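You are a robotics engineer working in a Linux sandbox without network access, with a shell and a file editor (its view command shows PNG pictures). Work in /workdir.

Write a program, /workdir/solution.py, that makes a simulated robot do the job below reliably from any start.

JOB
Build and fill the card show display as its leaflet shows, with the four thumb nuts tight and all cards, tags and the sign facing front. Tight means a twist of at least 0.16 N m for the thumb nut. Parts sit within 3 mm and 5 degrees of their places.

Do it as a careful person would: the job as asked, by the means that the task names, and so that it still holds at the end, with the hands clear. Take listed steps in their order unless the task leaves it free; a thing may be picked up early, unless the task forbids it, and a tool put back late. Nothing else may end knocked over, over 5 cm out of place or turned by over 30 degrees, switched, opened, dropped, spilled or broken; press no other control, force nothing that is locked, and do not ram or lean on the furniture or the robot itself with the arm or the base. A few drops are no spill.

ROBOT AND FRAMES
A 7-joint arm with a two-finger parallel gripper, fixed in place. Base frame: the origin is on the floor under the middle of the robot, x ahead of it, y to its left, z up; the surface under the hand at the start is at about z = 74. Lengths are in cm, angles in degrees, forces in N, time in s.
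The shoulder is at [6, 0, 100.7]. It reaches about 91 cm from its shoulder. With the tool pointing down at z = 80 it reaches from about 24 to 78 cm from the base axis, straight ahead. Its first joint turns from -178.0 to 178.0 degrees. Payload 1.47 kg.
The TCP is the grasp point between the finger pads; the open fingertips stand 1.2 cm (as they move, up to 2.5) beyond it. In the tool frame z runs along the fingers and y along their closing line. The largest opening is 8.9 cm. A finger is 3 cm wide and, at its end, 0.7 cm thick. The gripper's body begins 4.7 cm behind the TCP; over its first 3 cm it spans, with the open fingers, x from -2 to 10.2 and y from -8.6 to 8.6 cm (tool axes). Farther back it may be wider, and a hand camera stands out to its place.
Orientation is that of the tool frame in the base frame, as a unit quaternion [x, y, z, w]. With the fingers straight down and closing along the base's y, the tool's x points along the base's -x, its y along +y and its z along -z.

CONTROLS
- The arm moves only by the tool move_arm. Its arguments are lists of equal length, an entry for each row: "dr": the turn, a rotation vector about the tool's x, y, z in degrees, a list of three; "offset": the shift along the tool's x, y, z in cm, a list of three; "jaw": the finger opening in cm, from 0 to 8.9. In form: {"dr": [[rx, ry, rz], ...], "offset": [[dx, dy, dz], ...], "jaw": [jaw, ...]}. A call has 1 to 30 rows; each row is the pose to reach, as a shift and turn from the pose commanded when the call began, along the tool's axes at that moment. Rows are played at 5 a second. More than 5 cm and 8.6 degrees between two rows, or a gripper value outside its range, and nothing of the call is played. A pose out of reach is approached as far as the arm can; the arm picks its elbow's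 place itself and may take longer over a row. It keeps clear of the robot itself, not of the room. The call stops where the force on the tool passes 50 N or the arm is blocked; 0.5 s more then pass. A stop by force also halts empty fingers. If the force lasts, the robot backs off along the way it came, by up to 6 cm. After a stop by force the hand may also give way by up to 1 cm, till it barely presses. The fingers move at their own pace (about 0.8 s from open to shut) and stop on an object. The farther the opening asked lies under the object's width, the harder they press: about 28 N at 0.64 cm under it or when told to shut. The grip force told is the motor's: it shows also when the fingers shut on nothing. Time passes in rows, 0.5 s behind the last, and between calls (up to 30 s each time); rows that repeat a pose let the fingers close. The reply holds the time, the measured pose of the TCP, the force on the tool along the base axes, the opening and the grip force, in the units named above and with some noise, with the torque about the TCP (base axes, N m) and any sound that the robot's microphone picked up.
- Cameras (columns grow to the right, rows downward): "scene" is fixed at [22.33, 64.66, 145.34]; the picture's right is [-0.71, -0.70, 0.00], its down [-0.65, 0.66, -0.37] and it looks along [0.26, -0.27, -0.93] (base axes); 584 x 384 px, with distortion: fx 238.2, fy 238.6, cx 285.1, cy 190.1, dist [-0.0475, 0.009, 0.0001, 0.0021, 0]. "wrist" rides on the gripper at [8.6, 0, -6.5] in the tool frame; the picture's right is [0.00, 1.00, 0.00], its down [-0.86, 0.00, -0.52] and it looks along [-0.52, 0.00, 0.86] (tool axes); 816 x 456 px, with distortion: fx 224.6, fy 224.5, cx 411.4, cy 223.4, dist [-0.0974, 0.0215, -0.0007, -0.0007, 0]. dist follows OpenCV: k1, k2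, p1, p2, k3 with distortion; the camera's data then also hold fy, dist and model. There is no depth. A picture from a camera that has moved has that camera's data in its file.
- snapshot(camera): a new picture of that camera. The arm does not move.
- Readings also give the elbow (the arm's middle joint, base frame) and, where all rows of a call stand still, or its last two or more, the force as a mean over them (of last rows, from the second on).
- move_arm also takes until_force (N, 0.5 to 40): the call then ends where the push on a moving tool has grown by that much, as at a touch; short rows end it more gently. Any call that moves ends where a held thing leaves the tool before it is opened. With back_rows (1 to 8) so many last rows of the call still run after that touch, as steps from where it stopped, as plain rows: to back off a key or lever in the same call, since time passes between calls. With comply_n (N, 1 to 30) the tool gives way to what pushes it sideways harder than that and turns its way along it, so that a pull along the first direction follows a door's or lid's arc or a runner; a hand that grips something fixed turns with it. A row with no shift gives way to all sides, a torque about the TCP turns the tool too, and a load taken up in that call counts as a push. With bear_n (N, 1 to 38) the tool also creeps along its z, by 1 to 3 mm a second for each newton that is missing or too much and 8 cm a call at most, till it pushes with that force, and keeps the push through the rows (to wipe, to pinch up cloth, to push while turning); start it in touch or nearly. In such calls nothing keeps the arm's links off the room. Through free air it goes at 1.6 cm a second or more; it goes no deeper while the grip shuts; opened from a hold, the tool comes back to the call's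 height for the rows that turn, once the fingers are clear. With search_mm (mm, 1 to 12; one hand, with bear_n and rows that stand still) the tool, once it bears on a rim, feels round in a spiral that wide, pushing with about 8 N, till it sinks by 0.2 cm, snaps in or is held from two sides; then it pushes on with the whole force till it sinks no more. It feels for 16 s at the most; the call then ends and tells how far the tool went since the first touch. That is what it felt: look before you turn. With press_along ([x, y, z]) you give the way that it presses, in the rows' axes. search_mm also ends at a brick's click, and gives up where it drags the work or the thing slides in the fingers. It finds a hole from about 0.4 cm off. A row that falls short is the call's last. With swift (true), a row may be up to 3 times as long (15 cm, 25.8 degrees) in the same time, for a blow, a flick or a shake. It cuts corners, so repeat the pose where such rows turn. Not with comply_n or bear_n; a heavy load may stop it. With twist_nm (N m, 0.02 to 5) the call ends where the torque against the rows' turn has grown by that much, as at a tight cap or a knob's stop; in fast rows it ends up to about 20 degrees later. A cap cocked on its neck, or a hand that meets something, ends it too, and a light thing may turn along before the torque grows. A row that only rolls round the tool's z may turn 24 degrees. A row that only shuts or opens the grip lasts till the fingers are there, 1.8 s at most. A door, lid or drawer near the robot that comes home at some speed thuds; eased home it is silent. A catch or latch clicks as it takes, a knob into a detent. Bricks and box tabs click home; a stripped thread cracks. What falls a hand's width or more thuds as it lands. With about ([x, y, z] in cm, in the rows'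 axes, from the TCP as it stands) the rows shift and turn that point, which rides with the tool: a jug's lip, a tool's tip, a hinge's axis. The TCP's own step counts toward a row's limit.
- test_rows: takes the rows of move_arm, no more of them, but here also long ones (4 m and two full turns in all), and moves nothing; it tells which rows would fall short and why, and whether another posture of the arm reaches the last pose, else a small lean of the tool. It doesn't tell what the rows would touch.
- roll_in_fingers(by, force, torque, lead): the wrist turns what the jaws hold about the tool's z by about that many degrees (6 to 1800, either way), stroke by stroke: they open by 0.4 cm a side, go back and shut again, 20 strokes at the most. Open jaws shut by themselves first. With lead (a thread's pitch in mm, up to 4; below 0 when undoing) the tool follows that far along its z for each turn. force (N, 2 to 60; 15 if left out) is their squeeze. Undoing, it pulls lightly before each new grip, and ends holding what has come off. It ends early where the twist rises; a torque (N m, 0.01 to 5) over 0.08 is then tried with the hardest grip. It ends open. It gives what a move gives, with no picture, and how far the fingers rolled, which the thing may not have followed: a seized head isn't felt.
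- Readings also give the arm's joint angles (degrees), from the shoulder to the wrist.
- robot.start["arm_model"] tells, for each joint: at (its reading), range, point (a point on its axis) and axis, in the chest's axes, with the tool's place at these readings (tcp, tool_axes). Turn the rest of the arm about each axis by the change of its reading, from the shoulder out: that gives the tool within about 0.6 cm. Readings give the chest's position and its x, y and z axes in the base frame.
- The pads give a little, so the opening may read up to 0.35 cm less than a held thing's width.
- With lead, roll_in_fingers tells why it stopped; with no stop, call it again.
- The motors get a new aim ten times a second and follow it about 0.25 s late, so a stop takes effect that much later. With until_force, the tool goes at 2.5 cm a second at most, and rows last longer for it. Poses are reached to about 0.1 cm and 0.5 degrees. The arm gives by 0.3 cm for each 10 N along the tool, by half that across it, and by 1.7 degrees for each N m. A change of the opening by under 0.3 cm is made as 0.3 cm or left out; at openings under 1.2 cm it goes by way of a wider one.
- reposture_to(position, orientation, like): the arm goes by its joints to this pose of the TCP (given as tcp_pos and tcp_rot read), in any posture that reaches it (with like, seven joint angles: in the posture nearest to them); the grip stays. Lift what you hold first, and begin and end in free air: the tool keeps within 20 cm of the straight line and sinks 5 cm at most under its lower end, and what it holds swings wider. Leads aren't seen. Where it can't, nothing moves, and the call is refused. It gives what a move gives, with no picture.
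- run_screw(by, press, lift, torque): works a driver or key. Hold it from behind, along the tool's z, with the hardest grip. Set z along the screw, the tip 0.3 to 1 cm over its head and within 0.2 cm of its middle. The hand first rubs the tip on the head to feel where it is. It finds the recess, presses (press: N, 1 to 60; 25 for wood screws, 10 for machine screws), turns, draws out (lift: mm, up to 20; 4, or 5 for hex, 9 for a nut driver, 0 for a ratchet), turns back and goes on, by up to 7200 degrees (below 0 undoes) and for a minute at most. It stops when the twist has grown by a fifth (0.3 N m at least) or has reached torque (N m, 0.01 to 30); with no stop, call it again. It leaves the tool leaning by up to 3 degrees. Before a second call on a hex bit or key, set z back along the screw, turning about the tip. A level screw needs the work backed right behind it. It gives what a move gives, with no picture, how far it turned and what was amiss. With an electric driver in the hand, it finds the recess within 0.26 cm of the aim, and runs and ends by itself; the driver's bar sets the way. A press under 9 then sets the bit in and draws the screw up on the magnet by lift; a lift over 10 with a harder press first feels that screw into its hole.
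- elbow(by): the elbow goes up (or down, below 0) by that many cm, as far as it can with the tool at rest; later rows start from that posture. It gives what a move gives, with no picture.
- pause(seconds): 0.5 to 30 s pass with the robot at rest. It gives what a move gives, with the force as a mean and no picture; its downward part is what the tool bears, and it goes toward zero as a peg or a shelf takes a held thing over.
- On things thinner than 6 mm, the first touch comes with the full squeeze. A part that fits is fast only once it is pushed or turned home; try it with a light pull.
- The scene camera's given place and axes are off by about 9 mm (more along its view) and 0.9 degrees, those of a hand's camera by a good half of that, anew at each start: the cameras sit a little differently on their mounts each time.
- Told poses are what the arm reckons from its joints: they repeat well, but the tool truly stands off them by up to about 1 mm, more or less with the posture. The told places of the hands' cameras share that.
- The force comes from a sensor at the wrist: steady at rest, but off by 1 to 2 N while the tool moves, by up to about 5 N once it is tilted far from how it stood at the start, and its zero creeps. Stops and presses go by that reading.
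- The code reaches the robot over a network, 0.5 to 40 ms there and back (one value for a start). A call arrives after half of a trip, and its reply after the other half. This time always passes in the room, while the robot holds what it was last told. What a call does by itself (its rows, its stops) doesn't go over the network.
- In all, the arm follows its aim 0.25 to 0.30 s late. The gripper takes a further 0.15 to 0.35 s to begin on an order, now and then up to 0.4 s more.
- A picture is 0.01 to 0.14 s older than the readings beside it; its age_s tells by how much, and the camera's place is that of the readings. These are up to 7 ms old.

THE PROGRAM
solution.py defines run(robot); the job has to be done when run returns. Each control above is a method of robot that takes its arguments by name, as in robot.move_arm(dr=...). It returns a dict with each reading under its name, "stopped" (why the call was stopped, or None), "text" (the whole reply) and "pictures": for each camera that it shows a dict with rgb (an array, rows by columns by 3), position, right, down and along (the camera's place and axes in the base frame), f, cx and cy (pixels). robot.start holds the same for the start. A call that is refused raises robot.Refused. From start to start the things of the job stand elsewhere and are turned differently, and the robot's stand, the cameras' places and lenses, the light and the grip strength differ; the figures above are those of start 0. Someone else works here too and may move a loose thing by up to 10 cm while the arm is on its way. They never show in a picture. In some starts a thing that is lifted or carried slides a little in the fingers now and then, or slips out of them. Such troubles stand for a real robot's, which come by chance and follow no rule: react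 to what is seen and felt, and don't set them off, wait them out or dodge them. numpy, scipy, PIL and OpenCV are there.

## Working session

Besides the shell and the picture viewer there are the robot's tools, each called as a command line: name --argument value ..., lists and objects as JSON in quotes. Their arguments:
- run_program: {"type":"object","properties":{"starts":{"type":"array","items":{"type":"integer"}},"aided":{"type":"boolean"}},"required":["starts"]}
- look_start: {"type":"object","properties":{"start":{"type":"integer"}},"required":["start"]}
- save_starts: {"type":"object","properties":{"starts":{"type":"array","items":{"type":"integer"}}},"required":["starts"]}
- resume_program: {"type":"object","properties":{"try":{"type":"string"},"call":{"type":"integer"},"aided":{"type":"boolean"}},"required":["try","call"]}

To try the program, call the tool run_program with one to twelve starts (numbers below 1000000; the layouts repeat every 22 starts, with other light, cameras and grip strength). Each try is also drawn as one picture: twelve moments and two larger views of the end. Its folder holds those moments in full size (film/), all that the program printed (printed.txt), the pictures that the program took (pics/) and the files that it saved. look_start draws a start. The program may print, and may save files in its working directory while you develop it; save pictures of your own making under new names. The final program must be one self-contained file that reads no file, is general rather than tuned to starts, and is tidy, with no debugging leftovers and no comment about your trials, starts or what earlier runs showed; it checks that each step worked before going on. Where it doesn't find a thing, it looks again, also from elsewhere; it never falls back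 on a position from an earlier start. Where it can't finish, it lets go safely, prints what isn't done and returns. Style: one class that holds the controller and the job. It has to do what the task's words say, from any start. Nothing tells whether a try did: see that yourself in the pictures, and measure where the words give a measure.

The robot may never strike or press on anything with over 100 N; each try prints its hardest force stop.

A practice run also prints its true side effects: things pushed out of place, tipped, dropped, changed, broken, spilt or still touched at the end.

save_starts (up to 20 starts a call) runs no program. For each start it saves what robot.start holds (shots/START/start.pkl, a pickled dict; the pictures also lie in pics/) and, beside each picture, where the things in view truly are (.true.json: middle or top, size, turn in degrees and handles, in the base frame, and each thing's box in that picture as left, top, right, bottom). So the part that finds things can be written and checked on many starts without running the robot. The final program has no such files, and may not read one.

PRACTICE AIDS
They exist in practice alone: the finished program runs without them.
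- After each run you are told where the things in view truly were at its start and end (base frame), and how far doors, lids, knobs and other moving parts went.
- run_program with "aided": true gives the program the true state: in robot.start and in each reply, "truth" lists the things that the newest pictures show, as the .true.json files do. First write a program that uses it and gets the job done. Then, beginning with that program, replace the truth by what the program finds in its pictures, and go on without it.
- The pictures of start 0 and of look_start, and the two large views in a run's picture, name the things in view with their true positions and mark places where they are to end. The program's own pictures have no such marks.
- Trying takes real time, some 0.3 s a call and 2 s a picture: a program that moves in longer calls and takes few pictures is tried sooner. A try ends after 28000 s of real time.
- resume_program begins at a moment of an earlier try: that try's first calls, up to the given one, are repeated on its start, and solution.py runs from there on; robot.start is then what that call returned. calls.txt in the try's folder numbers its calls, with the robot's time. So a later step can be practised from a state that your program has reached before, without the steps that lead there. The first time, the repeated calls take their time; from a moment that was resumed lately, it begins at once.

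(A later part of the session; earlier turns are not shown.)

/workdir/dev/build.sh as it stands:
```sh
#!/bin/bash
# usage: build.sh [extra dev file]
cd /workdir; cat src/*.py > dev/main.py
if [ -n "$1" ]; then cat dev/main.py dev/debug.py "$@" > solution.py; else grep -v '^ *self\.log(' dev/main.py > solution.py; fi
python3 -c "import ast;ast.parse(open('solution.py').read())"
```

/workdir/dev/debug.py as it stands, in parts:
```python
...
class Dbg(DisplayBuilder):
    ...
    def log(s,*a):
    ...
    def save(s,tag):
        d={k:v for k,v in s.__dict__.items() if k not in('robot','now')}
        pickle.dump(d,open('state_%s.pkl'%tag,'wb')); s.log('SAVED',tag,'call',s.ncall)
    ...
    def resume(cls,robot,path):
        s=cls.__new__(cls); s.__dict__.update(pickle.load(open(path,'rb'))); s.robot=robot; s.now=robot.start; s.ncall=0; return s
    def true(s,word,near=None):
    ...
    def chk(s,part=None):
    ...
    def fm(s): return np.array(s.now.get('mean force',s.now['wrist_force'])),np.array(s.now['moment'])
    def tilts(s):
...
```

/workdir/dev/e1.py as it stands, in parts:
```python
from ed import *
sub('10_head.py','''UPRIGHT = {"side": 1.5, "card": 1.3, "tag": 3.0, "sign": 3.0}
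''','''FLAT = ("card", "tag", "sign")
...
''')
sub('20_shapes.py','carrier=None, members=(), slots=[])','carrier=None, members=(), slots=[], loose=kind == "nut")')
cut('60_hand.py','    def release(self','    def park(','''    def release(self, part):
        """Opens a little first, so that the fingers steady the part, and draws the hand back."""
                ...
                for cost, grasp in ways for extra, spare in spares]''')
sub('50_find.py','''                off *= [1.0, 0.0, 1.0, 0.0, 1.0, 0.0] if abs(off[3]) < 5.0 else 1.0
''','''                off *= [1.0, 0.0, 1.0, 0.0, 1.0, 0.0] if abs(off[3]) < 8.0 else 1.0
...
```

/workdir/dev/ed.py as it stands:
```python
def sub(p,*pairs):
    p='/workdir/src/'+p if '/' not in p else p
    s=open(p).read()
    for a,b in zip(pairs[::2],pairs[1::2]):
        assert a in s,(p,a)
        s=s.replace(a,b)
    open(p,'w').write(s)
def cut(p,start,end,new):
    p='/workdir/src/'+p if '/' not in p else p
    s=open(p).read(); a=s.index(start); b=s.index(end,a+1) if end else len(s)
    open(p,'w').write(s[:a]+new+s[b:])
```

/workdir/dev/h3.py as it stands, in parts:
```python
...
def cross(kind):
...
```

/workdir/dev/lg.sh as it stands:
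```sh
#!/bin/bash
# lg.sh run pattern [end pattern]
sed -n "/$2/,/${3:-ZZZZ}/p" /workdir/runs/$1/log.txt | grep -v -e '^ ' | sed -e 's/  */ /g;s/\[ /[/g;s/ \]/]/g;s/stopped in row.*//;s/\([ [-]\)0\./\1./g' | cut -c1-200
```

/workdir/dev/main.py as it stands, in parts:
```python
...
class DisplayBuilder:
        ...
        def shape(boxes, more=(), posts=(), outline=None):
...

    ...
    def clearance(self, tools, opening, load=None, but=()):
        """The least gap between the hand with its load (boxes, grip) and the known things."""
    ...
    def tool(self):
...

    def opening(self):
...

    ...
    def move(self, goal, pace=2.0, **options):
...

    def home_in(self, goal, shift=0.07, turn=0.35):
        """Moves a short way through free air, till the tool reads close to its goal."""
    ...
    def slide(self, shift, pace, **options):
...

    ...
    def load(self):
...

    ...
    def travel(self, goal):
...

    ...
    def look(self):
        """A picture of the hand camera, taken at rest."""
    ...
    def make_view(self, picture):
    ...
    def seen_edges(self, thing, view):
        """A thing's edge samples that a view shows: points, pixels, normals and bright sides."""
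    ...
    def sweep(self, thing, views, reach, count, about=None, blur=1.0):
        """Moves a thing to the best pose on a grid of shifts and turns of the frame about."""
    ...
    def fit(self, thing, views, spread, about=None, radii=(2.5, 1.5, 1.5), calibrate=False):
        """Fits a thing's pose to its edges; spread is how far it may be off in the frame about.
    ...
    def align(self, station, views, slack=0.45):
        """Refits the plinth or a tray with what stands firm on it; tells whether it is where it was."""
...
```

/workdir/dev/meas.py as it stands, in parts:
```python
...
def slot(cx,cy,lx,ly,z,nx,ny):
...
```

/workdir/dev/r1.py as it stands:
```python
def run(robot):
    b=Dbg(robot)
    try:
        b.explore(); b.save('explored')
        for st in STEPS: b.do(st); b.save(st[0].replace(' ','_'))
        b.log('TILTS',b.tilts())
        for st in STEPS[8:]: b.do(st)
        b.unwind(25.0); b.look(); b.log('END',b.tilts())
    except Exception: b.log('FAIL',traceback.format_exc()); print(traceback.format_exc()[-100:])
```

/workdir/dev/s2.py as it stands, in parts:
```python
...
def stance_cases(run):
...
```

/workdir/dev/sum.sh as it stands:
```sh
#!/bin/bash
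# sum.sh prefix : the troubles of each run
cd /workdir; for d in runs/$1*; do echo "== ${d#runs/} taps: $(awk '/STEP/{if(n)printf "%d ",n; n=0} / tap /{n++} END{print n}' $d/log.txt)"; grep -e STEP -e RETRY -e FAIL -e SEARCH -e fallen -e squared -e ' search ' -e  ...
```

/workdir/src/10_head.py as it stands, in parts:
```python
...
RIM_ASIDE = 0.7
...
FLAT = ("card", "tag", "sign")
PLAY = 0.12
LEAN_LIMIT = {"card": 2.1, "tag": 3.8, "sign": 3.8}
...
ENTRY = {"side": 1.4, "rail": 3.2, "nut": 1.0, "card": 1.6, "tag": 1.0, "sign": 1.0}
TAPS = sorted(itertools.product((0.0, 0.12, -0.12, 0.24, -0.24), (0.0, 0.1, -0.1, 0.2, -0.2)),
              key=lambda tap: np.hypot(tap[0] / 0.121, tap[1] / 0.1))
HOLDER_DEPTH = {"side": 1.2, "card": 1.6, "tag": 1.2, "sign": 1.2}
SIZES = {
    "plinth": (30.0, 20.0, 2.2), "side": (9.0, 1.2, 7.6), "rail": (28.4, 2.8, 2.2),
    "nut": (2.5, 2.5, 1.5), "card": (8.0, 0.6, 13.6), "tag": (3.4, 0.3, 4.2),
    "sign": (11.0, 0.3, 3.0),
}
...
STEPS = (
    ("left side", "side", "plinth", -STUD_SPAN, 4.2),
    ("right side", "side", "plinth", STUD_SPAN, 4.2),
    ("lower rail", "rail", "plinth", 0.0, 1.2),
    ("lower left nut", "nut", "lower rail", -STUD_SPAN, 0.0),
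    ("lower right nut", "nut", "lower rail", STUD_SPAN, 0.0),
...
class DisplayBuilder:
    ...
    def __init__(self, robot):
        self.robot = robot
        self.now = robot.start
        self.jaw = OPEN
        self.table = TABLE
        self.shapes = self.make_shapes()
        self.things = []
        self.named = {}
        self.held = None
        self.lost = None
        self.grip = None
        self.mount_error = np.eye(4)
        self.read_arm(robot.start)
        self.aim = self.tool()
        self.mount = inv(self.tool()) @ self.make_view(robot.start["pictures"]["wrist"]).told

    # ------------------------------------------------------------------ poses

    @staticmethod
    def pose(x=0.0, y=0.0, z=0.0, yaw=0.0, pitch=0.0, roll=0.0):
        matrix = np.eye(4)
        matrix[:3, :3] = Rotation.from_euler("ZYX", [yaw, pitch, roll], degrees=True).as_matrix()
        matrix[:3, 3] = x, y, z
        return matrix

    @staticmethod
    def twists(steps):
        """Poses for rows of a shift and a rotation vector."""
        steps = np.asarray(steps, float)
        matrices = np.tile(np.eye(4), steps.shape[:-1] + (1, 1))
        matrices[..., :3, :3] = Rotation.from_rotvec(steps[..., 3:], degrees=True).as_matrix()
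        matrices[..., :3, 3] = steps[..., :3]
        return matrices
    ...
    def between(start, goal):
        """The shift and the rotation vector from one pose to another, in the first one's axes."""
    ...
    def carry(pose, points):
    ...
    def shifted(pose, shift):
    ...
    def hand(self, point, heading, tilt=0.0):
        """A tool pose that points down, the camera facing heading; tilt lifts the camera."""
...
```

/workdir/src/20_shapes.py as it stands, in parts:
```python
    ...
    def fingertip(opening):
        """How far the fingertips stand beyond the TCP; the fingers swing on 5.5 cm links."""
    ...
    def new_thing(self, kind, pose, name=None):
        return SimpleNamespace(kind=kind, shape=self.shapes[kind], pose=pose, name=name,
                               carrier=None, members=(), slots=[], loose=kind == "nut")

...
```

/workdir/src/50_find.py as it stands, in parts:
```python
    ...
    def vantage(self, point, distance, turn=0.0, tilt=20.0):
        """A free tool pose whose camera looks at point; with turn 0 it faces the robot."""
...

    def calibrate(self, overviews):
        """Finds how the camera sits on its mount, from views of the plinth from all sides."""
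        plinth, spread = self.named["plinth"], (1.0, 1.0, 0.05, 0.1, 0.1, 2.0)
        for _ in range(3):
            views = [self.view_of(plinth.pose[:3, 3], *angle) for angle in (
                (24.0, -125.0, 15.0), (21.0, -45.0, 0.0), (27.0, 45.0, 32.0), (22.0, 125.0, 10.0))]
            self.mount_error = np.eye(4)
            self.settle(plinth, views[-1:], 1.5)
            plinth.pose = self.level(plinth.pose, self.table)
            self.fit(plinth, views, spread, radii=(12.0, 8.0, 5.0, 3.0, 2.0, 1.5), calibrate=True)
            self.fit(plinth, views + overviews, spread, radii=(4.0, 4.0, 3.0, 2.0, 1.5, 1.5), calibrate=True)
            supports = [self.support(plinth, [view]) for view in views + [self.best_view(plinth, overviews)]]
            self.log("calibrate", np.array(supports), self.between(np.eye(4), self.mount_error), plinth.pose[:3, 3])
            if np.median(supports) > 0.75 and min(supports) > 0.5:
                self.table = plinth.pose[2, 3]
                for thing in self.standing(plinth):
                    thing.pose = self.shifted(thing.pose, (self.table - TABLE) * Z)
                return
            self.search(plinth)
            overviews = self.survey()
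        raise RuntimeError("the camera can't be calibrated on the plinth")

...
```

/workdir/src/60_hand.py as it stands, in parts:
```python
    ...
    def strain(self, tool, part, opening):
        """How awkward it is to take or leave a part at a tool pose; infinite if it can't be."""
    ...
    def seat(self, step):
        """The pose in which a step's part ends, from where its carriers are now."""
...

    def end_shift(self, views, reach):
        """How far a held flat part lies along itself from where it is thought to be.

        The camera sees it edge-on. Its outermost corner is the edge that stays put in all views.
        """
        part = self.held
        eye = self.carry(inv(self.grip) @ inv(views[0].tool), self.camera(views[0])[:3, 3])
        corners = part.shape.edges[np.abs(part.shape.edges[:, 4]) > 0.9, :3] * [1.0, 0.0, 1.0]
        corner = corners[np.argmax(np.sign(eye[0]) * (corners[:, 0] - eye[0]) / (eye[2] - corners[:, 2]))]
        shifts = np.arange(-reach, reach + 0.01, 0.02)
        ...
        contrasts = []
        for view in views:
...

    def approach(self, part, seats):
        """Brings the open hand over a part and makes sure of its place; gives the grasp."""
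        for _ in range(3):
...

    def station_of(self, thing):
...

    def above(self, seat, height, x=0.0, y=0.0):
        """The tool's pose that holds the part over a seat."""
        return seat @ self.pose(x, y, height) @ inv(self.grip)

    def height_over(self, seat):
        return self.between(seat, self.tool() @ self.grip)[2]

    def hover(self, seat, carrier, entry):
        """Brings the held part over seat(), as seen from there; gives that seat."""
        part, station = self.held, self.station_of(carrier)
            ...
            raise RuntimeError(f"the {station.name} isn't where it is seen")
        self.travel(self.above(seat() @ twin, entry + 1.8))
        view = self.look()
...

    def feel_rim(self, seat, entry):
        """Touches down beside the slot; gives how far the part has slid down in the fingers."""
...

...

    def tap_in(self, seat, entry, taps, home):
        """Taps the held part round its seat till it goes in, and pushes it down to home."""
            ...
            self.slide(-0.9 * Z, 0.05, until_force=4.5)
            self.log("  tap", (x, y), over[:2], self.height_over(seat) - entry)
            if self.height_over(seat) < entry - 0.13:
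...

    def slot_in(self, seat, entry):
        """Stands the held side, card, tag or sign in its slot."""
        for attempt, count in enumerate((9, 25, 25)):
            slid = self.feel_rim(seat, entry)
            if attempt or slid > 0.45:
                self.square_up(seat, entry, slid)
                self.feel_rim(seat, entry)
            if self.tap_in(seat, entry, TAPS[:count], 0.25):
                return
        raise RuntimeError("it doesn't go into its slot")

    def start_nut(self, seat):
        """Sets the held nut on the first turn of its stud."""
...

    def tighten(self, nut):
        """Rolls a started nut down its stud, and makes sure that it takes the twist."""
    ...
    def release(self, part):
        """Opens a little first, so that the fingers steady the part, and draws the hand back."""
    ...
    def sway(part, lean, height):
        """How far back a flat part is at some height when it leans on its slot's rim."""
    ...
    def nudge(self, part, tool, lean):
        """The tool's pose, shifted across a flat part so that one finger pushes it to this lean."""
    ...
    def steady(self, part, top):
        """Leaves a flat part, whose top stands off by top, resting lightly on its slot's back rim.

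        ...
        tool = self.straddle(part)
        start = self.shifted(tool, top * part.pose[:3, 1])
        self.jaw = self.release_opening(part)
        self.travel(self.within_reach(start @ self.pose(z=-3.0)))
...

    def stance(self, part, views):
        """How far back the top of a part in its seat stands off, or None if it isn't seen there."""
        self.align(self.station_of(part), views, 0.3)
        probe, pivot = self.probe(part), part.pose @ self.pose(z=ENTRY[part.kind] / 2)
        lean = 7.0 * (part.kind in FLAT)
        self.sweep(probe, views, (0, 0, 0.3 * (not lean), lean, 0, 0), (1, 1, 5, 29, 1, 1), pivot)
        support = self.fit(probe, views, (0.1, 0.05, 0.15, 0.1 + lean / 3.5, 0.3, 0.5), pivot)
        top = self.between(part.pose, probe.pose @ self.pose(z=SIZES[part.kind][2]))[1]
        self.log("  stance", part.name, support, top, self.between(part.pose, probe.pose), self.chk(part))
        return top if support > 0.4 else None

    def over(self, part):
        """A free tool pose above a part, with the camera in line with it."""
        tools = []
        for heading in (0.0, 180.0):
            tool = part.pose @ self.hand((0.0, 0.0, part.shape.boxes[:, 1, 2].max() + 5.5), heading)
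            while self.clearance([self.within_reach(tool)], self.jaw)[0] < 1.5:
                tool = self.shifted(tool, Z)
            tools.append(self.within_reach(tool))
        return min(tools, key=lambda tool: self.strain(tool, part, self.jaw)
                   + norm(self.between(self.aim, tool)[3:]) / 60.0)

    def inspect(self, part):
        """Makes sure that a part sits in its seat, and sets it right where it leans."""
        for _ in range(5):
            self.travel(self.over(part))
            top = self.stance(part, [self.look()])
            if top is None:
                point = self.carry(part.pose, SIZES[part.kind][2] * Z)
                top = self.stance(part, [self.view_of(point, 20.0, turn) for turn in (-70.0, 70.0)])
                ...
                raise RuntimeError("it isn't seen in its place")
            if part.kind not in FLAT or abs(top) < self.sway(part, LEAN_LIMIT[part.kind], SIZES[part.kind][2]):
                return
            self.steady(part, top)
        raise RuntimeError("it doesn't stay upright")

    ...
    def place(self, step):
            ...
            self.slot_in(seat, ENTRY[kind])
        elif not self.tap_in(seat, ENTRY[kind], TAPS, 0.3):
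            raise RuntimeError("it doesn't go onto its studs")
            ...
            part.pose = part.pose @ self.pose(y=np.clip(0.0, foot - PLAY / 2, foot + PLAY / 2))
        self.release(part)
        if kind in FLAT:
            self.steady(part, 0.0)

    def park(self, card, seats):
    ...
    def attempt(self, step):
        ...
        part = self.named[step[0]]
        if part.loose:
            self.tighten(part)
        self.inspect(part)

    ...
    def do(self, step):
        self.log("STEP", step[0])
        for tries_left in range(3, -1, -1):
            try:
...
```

```bash
cd /workdir && python3 - <<'E'
import sys; sys.path.insert(0,'dev')
from ed import *
cut('60_hand.py','    def end_shift(','    def approach(','')
cut('60_hand.py','    def above(','    def hover(','''    def above(self, seat, height, x=0.0, y=0.0):
        """The tool's pose that holds the part over a seat, x along it and y across it."""
        across = seat[:3, 1]
        return self.shifted(seat, x * np.cross(across, Z) + y * across + height * Z) @ inv(self.grip)

    def height_over(self, seat):
        return (self.tool() @ self.grip - seat)[2, 3]

''')
sub('60_hand.py','self.travel(self.above(seat() @ twin, entry + 1.8))','self.travel(self.above(seat() @ twin, entry + (2.5 if part.kind in HOLDER_DEPTH else 1.8)))')
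cut('60_hand.py','    def feel_rim(','    def tap_in(','''    def corners(self, part):
        length, _, height = SIZES[part.kind]
        return np.array([(x, 0.0, z) for x in (-length / 2, length / 2) for z in (0.0, height)])

    def touch_rim(self, seat, rim, pitch, gap):
        """Touches down beside the slot with the held part pitched; gives its supposed pose then."""
        pose = seat @ self.pose(pitch=pitch)
        lowest = self.carry(pose, self.corners(self.held))[:, 2].min()
        self.move(self.above(pose, rim + gap - lowest, y=RIM_ASIDE), 1.0)
        if not self.slide(-(gap + 0.8) * Z, 0.08, until_force=3.0):
            raise RuntimeError("the slot's rim isn't felt")
        return self.tool() @ self.grip

    def feel_foot(self, seat, entry, gap, thorough):
        """Feels how far the held part has slid and swung in the fingers, by its foot's corners."""
        corners = self.corners(self.held)
        rim = self.carry(seat, corners)[:, 2].min() + entry
        touches = [self.touch_rim(seat, rim, 0.0, gap)]
        slid = self.carry(touches[0], corners)[:, 2].min() - rim
        self.log("  rim", slid, self.chk())
        swung = np.eye(4)
        if thorough or slid > 0.12:
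            for pitch in (6.0, -6.0):
                self.slide(Z, 0.5)
                touches.append(self.touch_rim(seat, rim + slid, pitch, 0.7))
            pads = self.carry(inv(self.grip), (self.fingertip(self.opening()) - 1.5) * Z)
            swings = [self.pose(*pads, pitch=pitch) @ self.pose(*-pads) for pitch in np.arange(-15.0, 15.1, 0.25)]
            lowest = np.array([[self.carry(touch @ swing, corners)[:, 2].min() for touch in touches]
                               for swing in swings])
            best = np.argmin(lowest.std(1) + 0.0005 * np.abs(np.arange(len(swings)) - len(swings) // 2))
            swung, slid = swings[best], lowest[best].mean() - rim
            self.log("  swung", best / 4.0 - 15.0, lowest[best] - rim)
        self.slide(0.5 * Z, 0.5)
        self.grip = inv(self.tool()) @ self.shifted(self.tool() @ self.grip @ swung, -slid * Z)
        self.log("  felt", self.chk())

''')
cut('60_hand.py','    def slot_in(','    def start_nut(','''    def slot_in(self, seat, entry):
        """Stands the held side, card, tag or sign in its slot."""
        for attempt, count in enumerate((9, 25, len(TAPS))):
            self.feel_foot(seat, entry, 0.7 if attempt else 2.5, attempt > 0)
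            if self.tap_in(seat, entry, TAPS[:count], 0.25):
                return
        raise RuntimeError("it doesn't go into its slot")

''')
sub('10_head.py','''TAPS = sorted(itertools.product((0.0, 0.12, -0.12, 0.24, -0.24), (0.0, 0.1, -0.1, 0.2, -0.2)),
              key=lambda tap: np.hypot(tap[0] / 0.121, tap[1] / 0.1))''','''TAPS = sorted(itertools.product(0.12 * np.arange(5, -6, -1), (0.0, 0.1, -0.1, 0.2, -0.2)),
              key=lambda tap: np.hypot(tap[0] / 0.15, tap[1] / 0.1))''')
sub('60_hand.py','elif not self.tap_in(seat, ENTRY[kind], TAPS, 0.3):','elif not self.tap_in(seat, ENTRY[kind], TAPS[:25], 0.3):',
'self.log("  tap", (x, y), over[:2]','self.log("  tap", np.array([x, y]), over[:2]')
cut('60_hand.py','    def stance(','    def over(','''    def stance(self, part, views):
        """How far back the top of a part in its seat stands off, or None if it isn't seen there."""
        self.align(self.station_of(part), views, 0.3)
        pivot, found = part.pose @ self.pose(z=ENTRY[part.kind] / 2), []
        for lean in np.linspace(-1.0, 1.0, 13) if part.kind in FLAT else [0.0]:
            probe = self.probe(part)
            probe.pose = pivot @ self.pose(roll=lean * self.full_lean(part)) @ inv(pivot) @ part.pose
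            if part.kind not in FLAT:
                self.sweep(probe, views, (0, 0, 0.3, 0, 0, 0), (1, 1, 5, 1, 1, 1))
            support = self.fit(probe, views, (0.1, 0.05, 0.15, 0.1 + 0.9 * (part.kind in FLAT), 0.3, 0.5), pivot)
            found.append((support, self.between(part.pose, probe.pose @ self.pose(z=SIZES[part.kind][2]))[1]))
        support, top = max(found)
        self.log("  stance", part.name, support, top, self.chk(part))
        return top if support > 0.5 else None

''')
sub('60_hand.py','''    @staticmethod
    def leans(part):
        return np.degrees(PLAY / ENTRY[part.kind]) * np.array([-0.75, 0.27])
''','''    @staticmethod
    def full_lean(part):
        return np.degrees(PLAY / ENTRY[part.kind])

    def leans(self, part):
        return self.full_lean(part) * np.array([-0.75, 0.27])
''','''        self.release(part)
        if kind in FLAT:
            self.steady(part, 0.0)
''','''        part.loose = kind in FLAT + ("nut",)
        self.release(part)
''','''            if part.kind not in FLAT or abs(top) < self.sway(part, LEAN_LIMIT[part.kind], SIZES[part.kind][2]):
                return
            self.steady(part, top)
''','''            if part.kind not in FLAT:
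                return
            if not part.loose and abs(top) < self.sway(part, LEAN_LIMIT[part.kind], SIZES[part.kind][2]):
                return
            part.loose = False
            self.steady(part, top)
''','''        if part.loose:
            self.tighten(part)''','''        if part.kind == "nut" and part.loose:
            self.tighten(part)''')
sub('20_shapes.py','loose=kind == "nut"','loose=False')
E
dev/build.sh dev/r1.py; python3 - <<'E'
import pickle,numpy as np
s=pickle.load(open('/workdir/shots/0/start.pkl','rb')); m=s['arm_model']
for k,v in m.items(): print(k,np.round(v,2).tolist() if not isinstance(v,str) else v)
E
```

```text
at [92.62, -36.73, -65.18, 121.62, -33.63, 78.05, -139.67]
range [[-175.0, 175.0], [-116.0, 118.0], [-175.0, 175.0], [-3.0, 181.0], [-175.0, 175.0], [-95.0, 178.0], [-175.0, 175.0]]
point [[6.0, 0.0, 0.0], [6.0, 0.0, 0.0], [6.8, -17.51, 23.48], [11.48, -15.52, 24.8], [40.79, 3.81, 24.04], [40.79, 3.81, 24.04], [46.57, 8.75, 14.34]]
axis [[0.0, 0.0, 1.0], [-1.0, -0.05, 0.0], [0.03, -0.6, 0.8], [-0.45, 0.71, 0.54], [0.74, 0.63, -0.21], [-0.65, 0.76, 0.0], [-0.0, 0.0, -1.0]]Traceback (most recent call last):
  File "<stdin>", line 3, in <module>
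    return _wrapfunc(a, 'round', decimals=decimals, out=out)
    return _wrapit(obj, method, *args, **kwds)
    result = getattr(arr, method)(*args, **kwds)
numpy._core._exceptions._UFuncOutputCastingError: Cannot cast ufunc 'multiply' output from dtype('float64') to dtype('bool') with casting rule 'same_kind'
```

run_program --starts '[100,111]' --aided true

```text
start 100: the program ran to its end; ended at 230 s after 122 calls; force stops 0; side effects: show side0 is still touched; picture: runs/018_start100/film.png
truly, at the start (base frame, cm): display plinth middle [35.0, 47.2, 75.1], turned -164.0 degrees; slotted rail middle [56.3, 20.0, 76.0], turned 47.0 degrees; slotted rail middle [63.1, 14.4, 75.9], turned 37.0 degrees; stepped side middle [47.1, 19.0, 80.3], turned -43.0 degrees; stepped side middle [56.6, 29.3, 80.3], turned -43.0 degrees; red card slab middle [6.1, 73.4, 81.7], turned -45.0 degrees; blue card slab middle [-3.7, 63.7, 81.7], turned -45.0 degrees; yellow card slab middle [12.7, 79.8, 81.7], turned -45.0 degrees; green card slab middle [2.8, 70.1, 81.7], turned -45.0 degrees; purple card slab middle [9.4, 76.6, 81.7], turned -45.0 degrees; orange card slab middle [-0.5, 66.9, 81.7], turned -45.0 degrees; white price tag middle [8.9, 59.3, 77.0], turned -45.0 degrees; pink price tag middle [13.2, 63.5, 77.0], turned -45.0 degrees; teal price tag middle [4.7, 55.1, 77.0], turned -45.0 degrees; display sign middle [18.8, 69.3, 76.4], turned -45.0 degrees; thumb nut middle [40.3, 21.2, 75.6], turned 137.0 degrees
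truly, at the end (base frame, cm): display plinth middle [35.0, 47.2, 75.1], turned -164.0 degrees; slotted rail middle [56.3, 20.0, 76.0], turned 47.0 degrees; slotted rail middle [63.1, 14.4, 75.9], turned 37.0 degrees; stepped side middle [24.5, 39.9, 82.1], turned -164.0 degrees; stepped side middle [48.4, 46.7, 80.2], turned -164.0 degrees; red card slab middle [6.1, 73.4, 81.7], turned -45.0 degrees; blue card slab middle [-3.7, 63.7, 81.7], turned -45.0 degrees; yellow card slab middle [12.7, 79.8, 81.7], turned -45.0 degrees; green card slab middle [2.8, 70.1, 81.7], turned -45.0 degrees; purple card slab middle [9.4, 76.6, 81.7], turned -45.0 degrees; orange card slab middle [-0.5, 66.9, 81.7], turned -45.0 degrees; white price tag middle [8.9, 59.3, 77.0], turned -45.0 degrees; pink price tag middle [13.2, 63.5, 77.0], turned -45.0 degrees; teal price tag middle [4.7, 55.1, 77.0], turned -45.0 degrees; display sign middle [18.8, 69.3, 76.4], turned -45.0 degrees; thumb nut middle [40.3, 21.2, 75.6], turned 137.0 degrees
uch_rim
    raise RuntimeError("the slot's rim isn't felt")
RuntimeError: the slot's rim isn't felt

start 111: the program ran to its end; ended at 2451 s after 1042 calls; force stops 1, the hardest at 50 N; side effects: none; picture: runs/018_start111/film.png
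truly, at the start (base frame, cm): display plinth middle [34.4, 45.8, 75.1], turned -46.0 degrees; slotted rail middle [55.9, 18.8, 76.0], turned 43.0 degrees; slotted rail middle [59.7, 14.7, 76.0], turned 43.0 degrees; stepped side middle [46.6, 18.4, 80.3], turned -47.0 degrees; stepped side middle [56.8, 28.0, 80.3], turned -47.0 degrees; red card slab middle [8.8, 72.5, 81.7], turned -47.0 degrees; blue card slab middle [-1.3, 63.0, 81.7], turned -47.0 degrees; yellow card slab middle [15.4, 78.8, 81.7], turned -47.0 degrees; green card slab middle [5.4, 69.3, 81.7], turned -47.0 degrees; purple card slab middle [12.1, 75.7, 81.7], turned -47.0 degrees; orange card slab middle [2.1, 66.2, 81.7], turned -47.0 degrees; white price tag middle [11.3, 58.4, 77.0], turned -47.0 degrees; pink price tag middle [15.7, 62.5, 77.0], turned -47.0 degrees; teal price tag middle [7.0, 54.3, 77.0], turned -47.0 degrees; display sign middle [21.4, 68.2, 76.4], turned -47.0 degrees; thumb nut middle [39.9, 21.1, 75.6], turned 133.0 degrees
truly, at the end (base frame, cm): display plinth middle [34.4, 45.8, 75.1], turned -46.0 degrees; slotted rail middle [35.2, 46.6, 79.5], turned 134.0 degrees; slotted rail middle [39.5, 50.8, 83.5], turned 134.0 degrees; stepped side middle [46.3, 39.6, 80.2], turned -46.0 degrees; stepped side middle [28.4, 57.9, 80.2], turned -46.0 degrees; red card slab middle [26.6, 47.4, 81.4], turned -46.0 degrees; blue card slab middle [35.7, 38.0, 81.4], turned -46.0 degrees; yellow card slab middle [30.7, 51.2, 85.8], turned -46.0 degrees; green card slab middle [39.7, 41.9, 85.8], turned -46.0 degrees; purple card slab middle [35.1, 55.6, 89.8], turned -46.0 degrees; orange card slab middle [44.0, 46.1, 89.8], turned -46.0 degrees; white price tag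 middle [31.0, 42.6, 77.3], turned -46.0 degrees; pink price tag middle [35.2, 46.6, 81.7], turned -46.0 degrees; teal price tag middle [39.5, 50.8, 85.7], turned -46.0 degrees; display sign middle [28.4, 40.1, 76.7], turned -46.0 degrees; thumb nut middle [48.5, 41.6, 85.3], turned -124.0 degrees
```

```bash
cd /workdir; dev/lg.sh 018_start100 "STEP right side" | head -60; dev/sum.sh 018_start111 20; dev/lg.sh 018_start111 "STEP left side" "STEP lower rail" | head -40
```

```text
[139] STEP right side
[139] pick None [2.7 -. 6.89] .0 2.8
[145] align kit tray .81 .852 [-.03 .18 -.05 .08 .09 -.]
[145] own .845
[152] gripped 1.18 [-.39 -.39 .37] [.05 -.06 .] [. .01 .02 .12 .02 .11] [16.2 14.6 9.9 125.9 -3.6 39.7 -18.9]
[154] lifted 1.18 [-.2 -.2 -1.1] [.04 -.04 .] T:-.4 -.0 -.9 tilt 8 !!
[161] align plinth .898 .825 [-.08 -.08 -.04 -.09 .14 -.08]
[164] held T:-.3 .0 -.9 tilt 8 !!
[164] align plinth .836 .822 [. . -.03 .05 .15 -.23]
[168] rim 1.544 T:-.4 -.0 -1.0 tilt 8 !!
[175] SAVED retry1 call 86
[175] RETRY the slot's rim isn't felt []
[179] align plinth .891 .88 [-.02 .01 -.07 -.04 .2 .12]
[182] held T:-.4 .0 -.9 tilt 8 !!
[182] align plinth .825 .837 [-.01 -.05 -.04 -.01 .18 -.1]
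[187] rim 1.508 T:-.4 -.0 -1.0 tilt 8 !!
[194] SAVED retry2 call 98
[194] RETRY the slot's rim isn't felt []
[198] align plinth .904 .858 [.06 .04 -.05 -.11 .1 .18]
[201] held T:-.4 -.0 -.9 tilt 8 !!
[201] align plinth .881 .865 [-.02 .02 -.04 -.06 .12 -.]
[206] rim 1.51 T:-.4 -.0 -1.0 tilt 8 !!
[213] SAVED retry3 call 110
[213] RETRY the slot's rim isn't felt []
[217] align plinth .9 .891 [-.01 -.01 -.05 -.05 .1 .03]
[220] held T:-.4 .0 -1.4 tilt 12 !!
[220] align plinth .823 .795 [. -.01 -.05 -.03 .17 -.15]
[223] rim 2.258 T:-.4 -.0 -1.4 tilt 12 !!
[230] SAVED retry4 call 122
[230] RETRY the slot's rim isn't felt []
[230] FAIL Traceback (most recent call last):
RuntimeError: the slot's rim isn't felt

== 018_start111 taps: 8 1 20 2 1 2 5 1 1 5 1 5 1 1 1 2 1 2 0
lower left nut: [511] RETRY it slipped out of the fingers []
upper rail: [957] RETRY the arm doesn't reach its goal []
purple card: [2345] TILTS dis3 pur2
white tag: [2376] RETRY the fingers met something []
purple card: [2451] END dis3 pur2 whi6
[79] STEP left side
[79] pick None [2.7 -. 6.89] .0 2.8
[86] align kit tray .77 .811 [.02 -.15 -.13 -.03 -.15 -.]
[86] own .818
[92] gripped 1.22 [-.09 -.08 .27] [.05 -.01 .01] [. -.01 -.02 -.11 .05 -.35] [17.3 36.4 15.1 93. -11.6 52.2 -6.8]
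[94] lifted 1.22 [-.2 -.2 -.8] [.04 -.04 .] T:0.2 -.1 .2 tilt 0
[100] align plinth .957 .953 [.04 -.03 -.01 .03 -.12 -.03]
[102] held T:0.2 -.1 .1 tilt 0
[102] align plinth .829 .816 [.02 .02 .02 -.02 -.03 -.05]
[112] rim -.178 T:0.2 -.1 .2 tilt 0
[113] felt T:0.2 -.1 -.0 tilt 0
[119] tap [. .] [-.01 .02] -.01
[124] tap [.12 .] [.08 .01] -.002
[130] tap [-.12 .] [-.11 -.06] -.126
[136] tap [. .1] [.03 .1] -.0
[141] tap [. -.1] [-.02 -.12] -.012
[147] tap [.12 .1] [.1 .14] -.0
[153] tap [.12 -.1] [.1 -.08] -.039
[160] tap [-.12 .1] [-.18 .09] -.53
[163] home [-.18 .11 .02 -.08 .08 -.03] [. . .4] [.03 -.02 .01]
[171] align plinth .823 .764 [-.02 -.01 .01 .11 -.13 -.]
[171] stance left side .643 .023 T:0.1 -.0 .0 tilt 0
[171] SAVED left_side call 89
[171] STEP right side
[171] pick None [2.7 -. 6.89] .0 2.8
[177] align kit tray .829 .846 [.01 .18 -.1 .06 -.07 .03]
[177] own .884
[182] gripped 1.22 [-.26 . .25] [.05 .02 .03] [.03 . . -.22 .06 -.11] [15.5 13.6 10.2 127.5 -4.2 39. -14.6]
[185] lifted 1.22 [.1 -.1 -.9] [.03 .01 .] T:-.0 -.1 .1 tilt 0
[189] align plinth .812 .744 [-.07 -. -.08 -.22 -.27 .01]
[192] held T:0.0 -.1 .1 tilt 0
[192] align plinth .778 .746 [-.04 -.01 -.06 -.26 -.16 -.01]
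[201] rim -.049 T:0.1 -.1 .1 tilt 0
[202] felt T:0.0 -.1 .1 tilt 0
[208] tap [. .] [.01 .01] -.56
[212] home [.03 -. .01 .1 -.04 .23] [-.1 -.3 .5] [.04 -.02 .01]
[220] align plinth .765 .736 [.07 .05 -.06 -.19 -.16 -.05]
[220] stance right side .768 .006 T:-.0 -.1 .0 tilt 0
[220] SAVED right_side call 117
[220] STEP lower rail
```

```bash
cd /workdir && dev/lg.sh 018_start111 "STEP lower rail" "STEP lower left" | head -50;  dev/lg.sh 018_start111 "STEP upper rail" "STEP upper left" | head -30; dev/lg.sh 018_start111 "TILTS" | head -20; grep -n "stopped in" runs/018_start111/calls.log | grep -v -e touch_rim -e tap_in -e "'until_force'" -e twist | cut -c1-600
```

```text
[220] STEP lower rail
[220] pick None [. . 2.93] .0 4.4
[224] update rail .955 1.0 [.01 .09 .03 1.31 .19 .]
[230] gripped 2.82 [-.16 -.24 .37] [.1 -.09 .03] [.01 .04 -.02 .17 .09 .22] [12. 28. 9.1 113.3 -6.6 39.4 -17.8]
[232] lifted 2.82 [. -.1 -1.] [.01 . .01] T:-.1 -.1 .0 tilt 0
[238] align plinth .856 .571 [.04 -.03 -.01 .09 .03 .02]
[240] held T:-.2 -.0 -.0 tilt 0
[240] watch .802 .833 [-.06 -.03 .02 .02 .31 -.13] T:-.2 -.0 -.0 tilt 0
[240] align plinth .917 .462 [-.05 -.01 .01 .15 -.02 .03]
[250] tap [. .] [.05 -.05] -.559
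[256] home [.04 . .37 .2 -.02 -.36] [-.2 -.2 .3] [-.02 -.01 .02]
[265] tap [.12 .] [.11 -.01] -.548
[271] home [.14 -.08 .36 .15 .09 .11] [-.1 -.4 .3] [.01 .04 .02]
[280] tap [-.12 .] [-.14 .01] -.608
[286] home [-.07 -.07 .38 .19 -.02 .15] [-.3 -.3 .5] [.01 . .]
[296] tap [. .1] [-.03 .1] -.618
[302] home [-.02 .03 .37 .15 .09 .15] [-.1 .1 .1] [-.02 -.03 .02]
[311] tap [. -.1] [.01 -.09] -.558
[317] home [-.01 -.13 .38 .04 .04 .15] [-.4 -.3 .6] [. -.02 .01]
[326] tap [.12 .1] [.09 .08] -.618
[332] home [.08 . .37 -. .15 .15] [-.3 -.3 .] [.05 . .03]
[344] tap [.12 -.1] [.11 -.16] -.569
[350] home [.13 -.14 .38 -. .15 .15] [-.5 -.5 .6] [-.02 -.07 .03]
[359] tap [-.12 .1] [-.14 .04] -.588
[365] home [-.08 .02 .36 .04 .04 .15] [-.3 -.1 .3] [.06 -.01 .02]
[374] tap [-.12 -.1] [-.16 -.09] -.598
[380] home [-.09 -.13 .37 .04 .04 .15] [-.4 -.2 .8] [.07 .01 .05]
[390] tap [.24 .] [.27 .] -.578
[396] home [.18 -.05 .38 .09 -.06 .15] [. -.8 .4] [.04 -.02 .01]
[405] tap [-.24 .] [-.22 .] -.609
[411] home [-.08 -.09 .37 .04 .04 .15] [-.5 .2 .2] [.03 -.04 .03]
[418] tap [.24 .1] [.27 .07] .372
[424] tap [.24 -.1] [.19 -.13] .372
[431] tap [-.24 .1] [-.21 .16] -.618
[437] home [-.09 .05 .38 .04 .04 .15] [-.5 .3 .3] [.03 -.01 .06]
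[444] tap [-.24 -.1] [-.23 -.1] .372
[448] tap [. .2] [-.04 .25] .372
[456] tap [. -.2] [.01 -.21] -.449
[458] home [-. -.1 2.32 .22 -.38 .] [-.6 -1.1 -.9] [-.01 -.05 .01]
[468] tap [.12 .2] [.17 .17] -.558
[470] home [.05 .14 2.51 .03 -.21 .11] [.2 -.1 .7] [.13 . .16]
[479] tap [.12 -.2] [.07 -.2] -.538
[481] home [.06 -.25 2.5 .03 -.21 -.26] [-.3 -.5 -.1] [.1 .03 -.04]
[488] tap [-.12 .2] [-.11 .16] -.608
[494] home [-.1 .14 .29 -.16 1.7 -.] [.7 1.1 .7] [. -.09 .17]
[500] align plinth .839 .435 [.06 -.02 .03 .75 -.07 .06]
[500] stance lower rail .924 -.006 T:0.1 -.1 -.0 tilt 0
[500] SAVED lower_rail call 228
[500] STEP lower left nut
[920] STEP upper rail
[920] pick None [. . 2.93] .0 4.4
[925] update rail .985 1.0 [.04 .07 -.01 .27 .19 .02]
[930] gripped 2.82 [-.33 .09 .63] [-.01 .05 .] [.04 -.01 -.05 .23 .09 .14] [25.1 31.5 -10.3 107.7 6.9 41. -31.9]
[932] lifted 2.82 [. -.3 -1.] [.03 . .01] T:-.1 -.1 .0 tilt 0
[938] align plinth .898 .761 [.05 -.06 -.06 .63 -.21 -.2]
[941] held T:-.2 -.1 .1 tilt 1
[941] watch .789 1.0 [-.12 -.04 .04 .04 .46 -.03] T:-.2 -.1 .1 tilt 1
[941] align plinth .928 .686 [-.01 .03 -.05 .57 -.3 .12]
[948] tap [. .] [-. -.] -.402
[951] home [-. -.02 2.07 -.06 .5 -.14] [-.4 .1 1.7] [.03 -.06 .]
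[957] SAVED retry2 call 336
[957] RETRY the arm doesn't reach its goal []
[961] align plinth .912 .744 [-.04 .07 -.06 .45 -.25 -.1]
[964] held T:-.0 -.0 -.0 tilt 5 !!
[964] watch .828 1.0 [-.06 . -.03 -.01 4.8 -.09] T:-.0 -.0 -.0 tilt 5 !!
[964] align plinth .924 .636 [-.02 -. -.03 .46 -.27 .04]
[971] tap [. .] [-.03 .] -.608
[978] home [.07 .03 -.05 .43 .29 .07] [.2 -.1 .4] [.01 .03 .01]
[983] align plinth .778 .46 [-. . .02 .64 -.16 .02]
[983] stance upper rail .786 .008 T:0.0 .0 -.1 tilt 0
[983] SAVED upper_rail call 353
[983] STEP upper left nut
[2345] TILTS dis3 pur2
[2345] STEP white tag
[2349] align plinth .477 .368 [-.08 .05 -.09 .06 -.06 .09]
[2349] stance white tag .7 .411 T:0.1 .1 .1 tilt 0
[2358] nudge -5.157 [. .1 -.02] T:0.1 -.1 .1 tilt 6 !!
[2361] nudge 1.856 [. -.04 .02] T:0.0 .2 .1 tilt 4 !!
[2369] align plinth .472 .325 [.01 -.01 -.14 .09 -.06 .05]
[2369] stance white tag .8 .312 T:0.0 .2 .1 tilt 4 !!
[2376] SAVED retry3 call 989
[2376] RETRY the fingers met something []
[2383] align plinth .479 .346 [-. .01 -.14 .08 -.01 .]
[2383] stance white tag .81 .3 T:0.0 .0 .1 tilt 0
[2391] nudge -5.157 [-.03 .1 .02] T:0.0 -.1 .1 tilt 6 !!
[2394] nudge 1.856 [-.03 -.04 .] T:0.1 .1 .1 tilt 0
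[2402] align plinth .463 .3 [.01 -.01 -.11 .03 -.03 -.]
[2402] stance white tag .9 .263 T:0.0 -.1 .1 tilt 6 !!
[2402] STEP pink tag
[2405] align plinth .518 .432 [.09 -.02 -.09 .25 -.09 .04]
[2405] stance pink tag .8 .21 T:-.1 .0 .1 tilt 0
[2405] STEP teal tag
235:235 move_arm follow {'offset': (8, [-0.0, 0.0, -1.3]), 'dr': (8, [-0.0, -0.0, -0.0]), 'jaw': (8, 0.0), 'comply_n': 2.0} | clock: 511.4 ; tcp_pos: [44.65, 25.64, 78.74] ; tcp_rot: [0.966, 0.259, 0.0, 0.001] ; wrist_force: [-0.4, -0.2, 0.2] ; moment: [0.02, -0.06, 0.01] ; gripper_width: 0.0 ; finger_force: 16.0 ; joint angles: [20.0, 16.5, 13.5, 129.8, -6.8, 34.3, 8.5] ; stops so far: 1, the hardest at 50 N ; stopped in row 8: the force on the tool passed its limit at 50 N (the readings are from after the stop); the commanded pose is now the measured one
```

```bash
cd /workdir && python3 - <<'E'
import sys; sys.path.insert(0,'dev')
from ed import *
cut('60_hand.py','    def touch_rim(','    def slot_in(','''    def touch_rim(self, seat, rim, pitch, gap):
        """Touches down beside the slot with the held part pitched; gives its supposed pose then."""
        pose = seat @ self.pose(pitch=pitch)
        lowest = self.carry(pose, self.corners(self.held))[:, 2].min()
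        self.move(self.above(pose, rim + gap - lowest, y=RIM_ASIDE), 1.0)
        if not self.slide(-(gap + 0.8 + abs(pitch) / 5.0) * Z, 0.08, until_force=3.0):
            raise RuntimeError("the slot's rim isn't felt")
        touch = self.tool() @ self.grip
        self.slide((0.5 + abs(pitch) / 5.0) * Z, 0.5)
        return touch

    def feel_foot(self, seat, entry, gap, thorough):
        """Feels how far the held part has slid and swung in the fingers, by its foot's corners."""
        corners, pitches = self.corners(self.held), np.arange(-6.0, 6.1, 0.25)
        rim = self.carry(seat, corners)[:, 2].min() + entry
        for _ in range(5):
            touches, pitch = [self.touch_rim(seat, rim, 0.0, gap)], 0.0
            slid = self.carry(touches[0], corners)[:, 2].min() - rim
            self.log("  rim", slid, self.chk())
            if thorough or slid > 0.12:
                touches += [self.touch_rim(seat, rim + slid, pitch, 0.7) for pitch in (6.0, -6.0)]
                pads = self.carry(inv(self.grip), (self.fingertip(self.opening()) - 1.5) * Z)
                swings = [self.pose(*pads, pitch=pitch) @ self.pose(*-pads) for pitch in pitches]
                lowest = np.array([[self.carry(touch @ swing, corners)[:, 2].min() for touch in touches]
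                                   for swing in swings])
                best = np.argmin(lowest.std(1) + 0.002 * np.abs(pitches))
                self.grip, slid, pitch = self.grip @ swings[best], lowest[best].mean() - rim, pitches[best]
                self.log("  swung", pitch, lowest[best] - rim)
            self.grip = inv(self.tool()) @ self.shifted(self.tool() @ self.grip, -slid * Z)
            self.log("  felt", self.chk())
            if abs(pitch) < 3.0:
                return
            gap, thorough = 1.0, True

    def tap_in(self, seat, entry, taps, home):
        """Taps the held part round its seat till it goes in, and pushes it down to home."""
        jams = 0
        for x, y in taps:
            self.home_in(self.above(seat, entry + 0.35, x, y), 0.07, 0.25 if self.held.kind == "rail" else 0.35)
            self.slide(-0.9 * Z, 0.05, until_force=4.5)
            self.log("  tap", np.array([x, y]), self.height_over(seat) - entry)
            if self.height_over(seat) < entry - 0.13:
                self.slide(-(self.height_over(seat) + 0.5) * Z, 0.1, until_force=6.5, comply_n=2.0)
                self.log("  home", self.between(seat, self.tool() @ self.grip), *self.fm())
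                if self.height_over(seat) < home:
                    return True
                jams += self.height_over(seat) < entry - 0.4
            self.slide(max(0.1, entry + 0.35 - self.height_over(seat)) * Z, 0.2, comply_n=2.0)
            if jams == 2:
                break
        return False

''')
sub('60_hand.py','TAPS[:25], 0.3):','TAPS[:25], 1.0):','for tries_left in range(3, -1, -1):','for tries_left in range(5, -1, -1):',
'''        self.align(self.station_of(part), views, 0.3)
        pivot''','''        if sum(len(self.seen_edges(part, view)[0]) for view in views) < 30:
            return None
        self.align(self.station_of(part), views, 0.3)
        pivot''',
'''        start = self.shifted(tool, top * part.pose[:3, 1])
''','''        tool = (self.nudge(part, tool, 0.01) + self.nudge(part, tool, -0.01)) / 2
        start = self.shifted(tool, top * part.pose[:3, 1])
''')
E
cat > dev/s3.py <<'E'
from s2 import *
for run in ('017_start107','017_start109','018_start111'):
    for b,views,c in stance_cases(run) if run<'018' else []:
        p=b.named[c[0]]
        if p.kind!='card': print(run[-3:],c,[len(b.seen_edges(p,v)[0]) for v in views])
E
cd dev; python3 s3.py; cd ..; dev/lg.sh 018_start111 "TILTS" | grep -e stance
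```

```text
107 ('white tag', 0.636, -0.009, -0.1, 4) [22]
107 ('pink tag', 0.774, 0.205, 0.2, 3) [42]
107 ('teal tag', 0.923, 0.259, 0.2, 3) [42]
107 ('sign', 0.886, 0.141, 0.1, 3) [54]
107 ('white tag', 0.0, 0.0, -0.0, 4) [0]
107 ('white tag', 0.875, -0.259, -0.1, 4) [13]
107 ('pink tag', 0.0, 0.0, 0.1, 0) [0]
107 ('pink tag', 0.906, 0.006, 0.1, 0) [30]
107 ('teal tag', 0.0, 0.0, 0.1, 0) [0]
107 ('teal tag', 0.945, -0.008, 0.1, 0) [32]
107 ('sign', 0.929, 0.161, 0.1, 3) [21]
109 ('white tag', 1.0, 0.019, -0.1, 0) [22]
109 ('pink tag', 0.422, -0.455, -0.0, 4) [22]
109 ('pink tag', 0.767, 0.225, -0.0, 3) [22]
109 ('teal tag', 0.833, -0.295, -0.2, 4) [22]
109 ('teal tag', 0.81, 0.228, 0.1, 3) [22]
109 ('sign', 0.868, 0.13, -0.1, 3) [28]
109 ('white tag', 0.0, -0.0, -0.1, 0) [0]
109 ('white tag', 0.95, 0.054, -0.1, 0) [13]
109 ('pink tag', 0.0, 0.0, -0.1, 0) [0]
109 ('pink tag', 0.949, 0.01, -0.1, 0) [32]
109 ('teal tag', 0.0, -0.0, -0.1, 0) [0]
109 ('teal tag', 0.885, -0.005, -0.1, 0) [32]
109 ('sign', 0.966, 0.164, -0.1, 2) [21]
[2349] stance white tag .7 .411 T:0.1 .1 .1 tilt 0
[2369] stance white tag .8 .312 T:0.0 .2 .1 tilt 4 !!
[2383] stance white tag .81 .3 T:0.0 .0 .1 tilt 0
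[2402] stance white tag .9 .263 T:0.0 -.1 .1 tilt 6 !!
[2405] stance pink tag .8 .21 T:-.1 .0 .1 tilt 0
[2408] stance teal tag .05 .441 T:-.0 .0 .0 tilt 0
[2422] stance teal tag .939 -.07 T:-.1 -.0 -.0 tilt 0
[2426] stance sign 1.0 -.191 T:-.1 -.1 .0 tilt 3 !!
[2429] stance blue card .892 .111 T:-.0 .0 .1 tilt 0
[2432] stance red card .868 .001 T:-.0 .0 .1 tilt 0
[2436] stance green card .872 .05 T:-.0 -.1 .1 tilt 0
[2439] stance yellow card .857 -.048 T:0.0 -.0 .1 tilt 0
[2443] stance orange card .821 -.127 T:-.0 -.1 .1 tilt 0
[2446] stance purple card .958 .322 T:-.0 .2 .0 tilt 2
```

```bash
cd /workdir && python3 - <<'E'
import sys; sys.path.insert(0,'dev')
from ed import *
sub('60_hand.py','''        if sum(len(self.seen_edges(part, view)[0]) for view in views) < 30:
            return None
''','')
cut('60_hand.py','    def over(','            if top is None:\n                self.lost','''    def over(self, part):
        """A free tool pose just above a part, with the camera in line with it, or None."""
        tools = [part.pose @ self.hand((0.0, 0.0, part.shape.boxes[:, 1, 2].max() + height), heading)
                 for heading in (0.0, 180.0) for height in (5.5, 7.5)]
        tools = [tool for tool in map(self.within_reach, tools) if self.clearance([tool], self.jaw)[0] > 1.2]
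        return min(tools, default=None, key=lambda tool: self.strain(tool, part, self.jaw) + tool[2, 3] / 2.0
                   + norm(self.between(self.aim, tool)[3:]) / 60.0)

    def inspect(self, part):
        """Makes sure that a part sits in its seat, and sets it right where it leans."""
        for _ in range(5):
            tool, top = self.over(part), None
            if tool is not None:
                self.travel(tool)
                top = self.stance(part, [self.look()])
            if top is None:
                top = self.stance(part, self.sights(part, 3))
''')
sub('50_find.py','''    def calibrate(''','''    def sights(self, thing, count):
        """Pictures of a thing from some directions, all different, that show much of it."""
        point, options = self.carry(thing.pose, thing.shape.boxes.mean((0, 1))), []
        for turn, tilt in itertools.product(range(-135, 136, 15), (0.0, 25.0)):
            tool = self.vantage(point, 17.0 + SIZES[thing.kind][2] / 2, turn, tilt)
            view = SimpleNamespace(**{**vars(self.view), "told": tool @ self.mount, "tool": tool, "opening": self.jaw})
            sight = view.told[:3, 3] - point
            options.append((len(self.seen_edges(thing, view)[0]) / norm(sight), turn, sight / norm(sight), tool))
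        chosen = []
        for option in sorted(options, key=lambda option: -option[0]):
            if len(chosen) < count and all(norm(option[2] - other[2]) > 0.3 for other in chosen):
                chosen.append(option)
        views = []
        for *_, tool in sorted(chosen, key=lambda option: option[1]):
            self.travel(tool)
            views.append(self.look())
        return views

    def calibrate(''')
sub('10_head.py','''        self.mount = inv(self.tool()) @ self.make_view(robot.start["pictures"]["wrist"]).told
''','''        self.view = self.make_view(robot.start["pictures"]["wrist"])
        self.mount = inv(self.tool()) @ self.view.told
''')
sub('dev/debug.py',"if k not in('robot','now')","if k not in('robot','now','view')",
"s.ncall=0; return s","s.ncall=0; s.view=s.make_view(pickle.load(open('/workdir/'+path.split('/workdir/')[-1].rsplit('/',1)[0]+'/rec.pkl','rb'))['pictures']['wrist']); return s")
E
cat > dev/r2.py <<'E'
def run(robot):
    b=Dbg.resume(robot,'/workdir/runs/018_start111/state_purple_card.pkl')
    try:
        b.log('TILTS',b.tilts())
        for st in STEPS[8:12]: b.do(st)
        b.log('END',b.tilts())
    except Exception: b.log('FAIL',traceback.format_exc()); print(traceback.format_exc()[-100:])
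E
grep "SAVED purple" runs/018_start111/log.txt; grep "SAVED left_side" runs/018_start100/log.txt; dev/build.sh dev/r2.py
```

```text
[2345] SAVED purple_card call 973
[139] SAVED left_side call 68
```

resume_program --try "018_start111" --call 973 --aided true

```text
start 111: the program ran to its end; ended at 2434 s after 46 calls; force stops 1, the hardest at 50 N; side effects: none; picture: runs/019_start111/film.png
truly, at the start (base frame, cm): display plinth middle [34.4, 45.8, 75.1], turned -46.0 degrees; slotted rail middle [55.9, 18.8, 76.0], turned 43.0 degrees; slotted rail middle [59.7, 14.7, 76.0], turned 43.0 degrees; stepped side middle [46.6, 18.4, 80.3], turned -47.0 degrees; stepped side middle [56.8, 28.0, 80.3], turned -47.0 degrees; red card slab middle [8.8, 72.5, 81.7], turned -47.0 degrees; blue card slab middle [-1.3, 63.0, 81.7], turned -47.0 degrees; yellow card slab middle [15.4, 78.8, 81.7], turned -47.0 degrees; green card slab middle [5.4, 69.3, 81.7], turned -47.0 degrees; purple card slab middle [12.1, 75.7, 81.7], turned -47.0 degrees; orange card slab middle [2.1, 66.2, 81.7], turned -47.0 degrees; white price tag middle [11.3, 58.4, 77.0], turned -47.0 degrees; pink price tag middle [15.7, 62.5, 77.0], turned -47.0 degrees; teal price tag middle [7.0, 54.3, 77.0], turned -47.0 degrees; display sign middle [21.4, 68.2, 76.4], turned -47.0 degrees; thumb nut middle [39.9, 21.1, 75.6], turned 133.0 degrees
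truly, at the end (base frame, cm): display plinth middle [34.4, 45.8, 75.1], turned -46.0 degrees; slotted rail middle [35.2, 46.6, 79.5], turned 134.0 degrees; slotted rail middle [39.5, 50.8, 83.5], turned 134.0 degrees; stepped side middle [46.3, 39.6, 80.2], turned -46.0 degrees; stepped side middle [28.4, 57.9, 80.2], turned -46.0 degrees; red card slab middle [26.6, 47.4, 81.4], turned -46.0 degrees; blue card slab middle [35.7, 38.0, 81.4], turned -46.0 degrees; yellow card slab middle [30.7, 51.2, 85.8], turned -46.0 degrees; green card slab middle [39.8, 41.9, 85.8], turned -46.0 degrees; purple card slab middle [35.1, 55.6, 89.8], turned -46.0 degrees; orange card slab middle [44.0, 46.1, 89.8], turned -46.0 degrees; white price tag middle [31.2, 42.7, 77.3], turned -46.0 degrees; pink price tag middle [35.2, 46.6, 81.7], turned -46.0 degrees; teal price tag middle [39.5, 50.8, 85.7], turned -46.0 degrees; display sign middle [28.5, 40.2, 76.7], turned -46.0 degrees; thumb nut middle [48.5, 41.6, 85.3], turned -124.0 degrees
```

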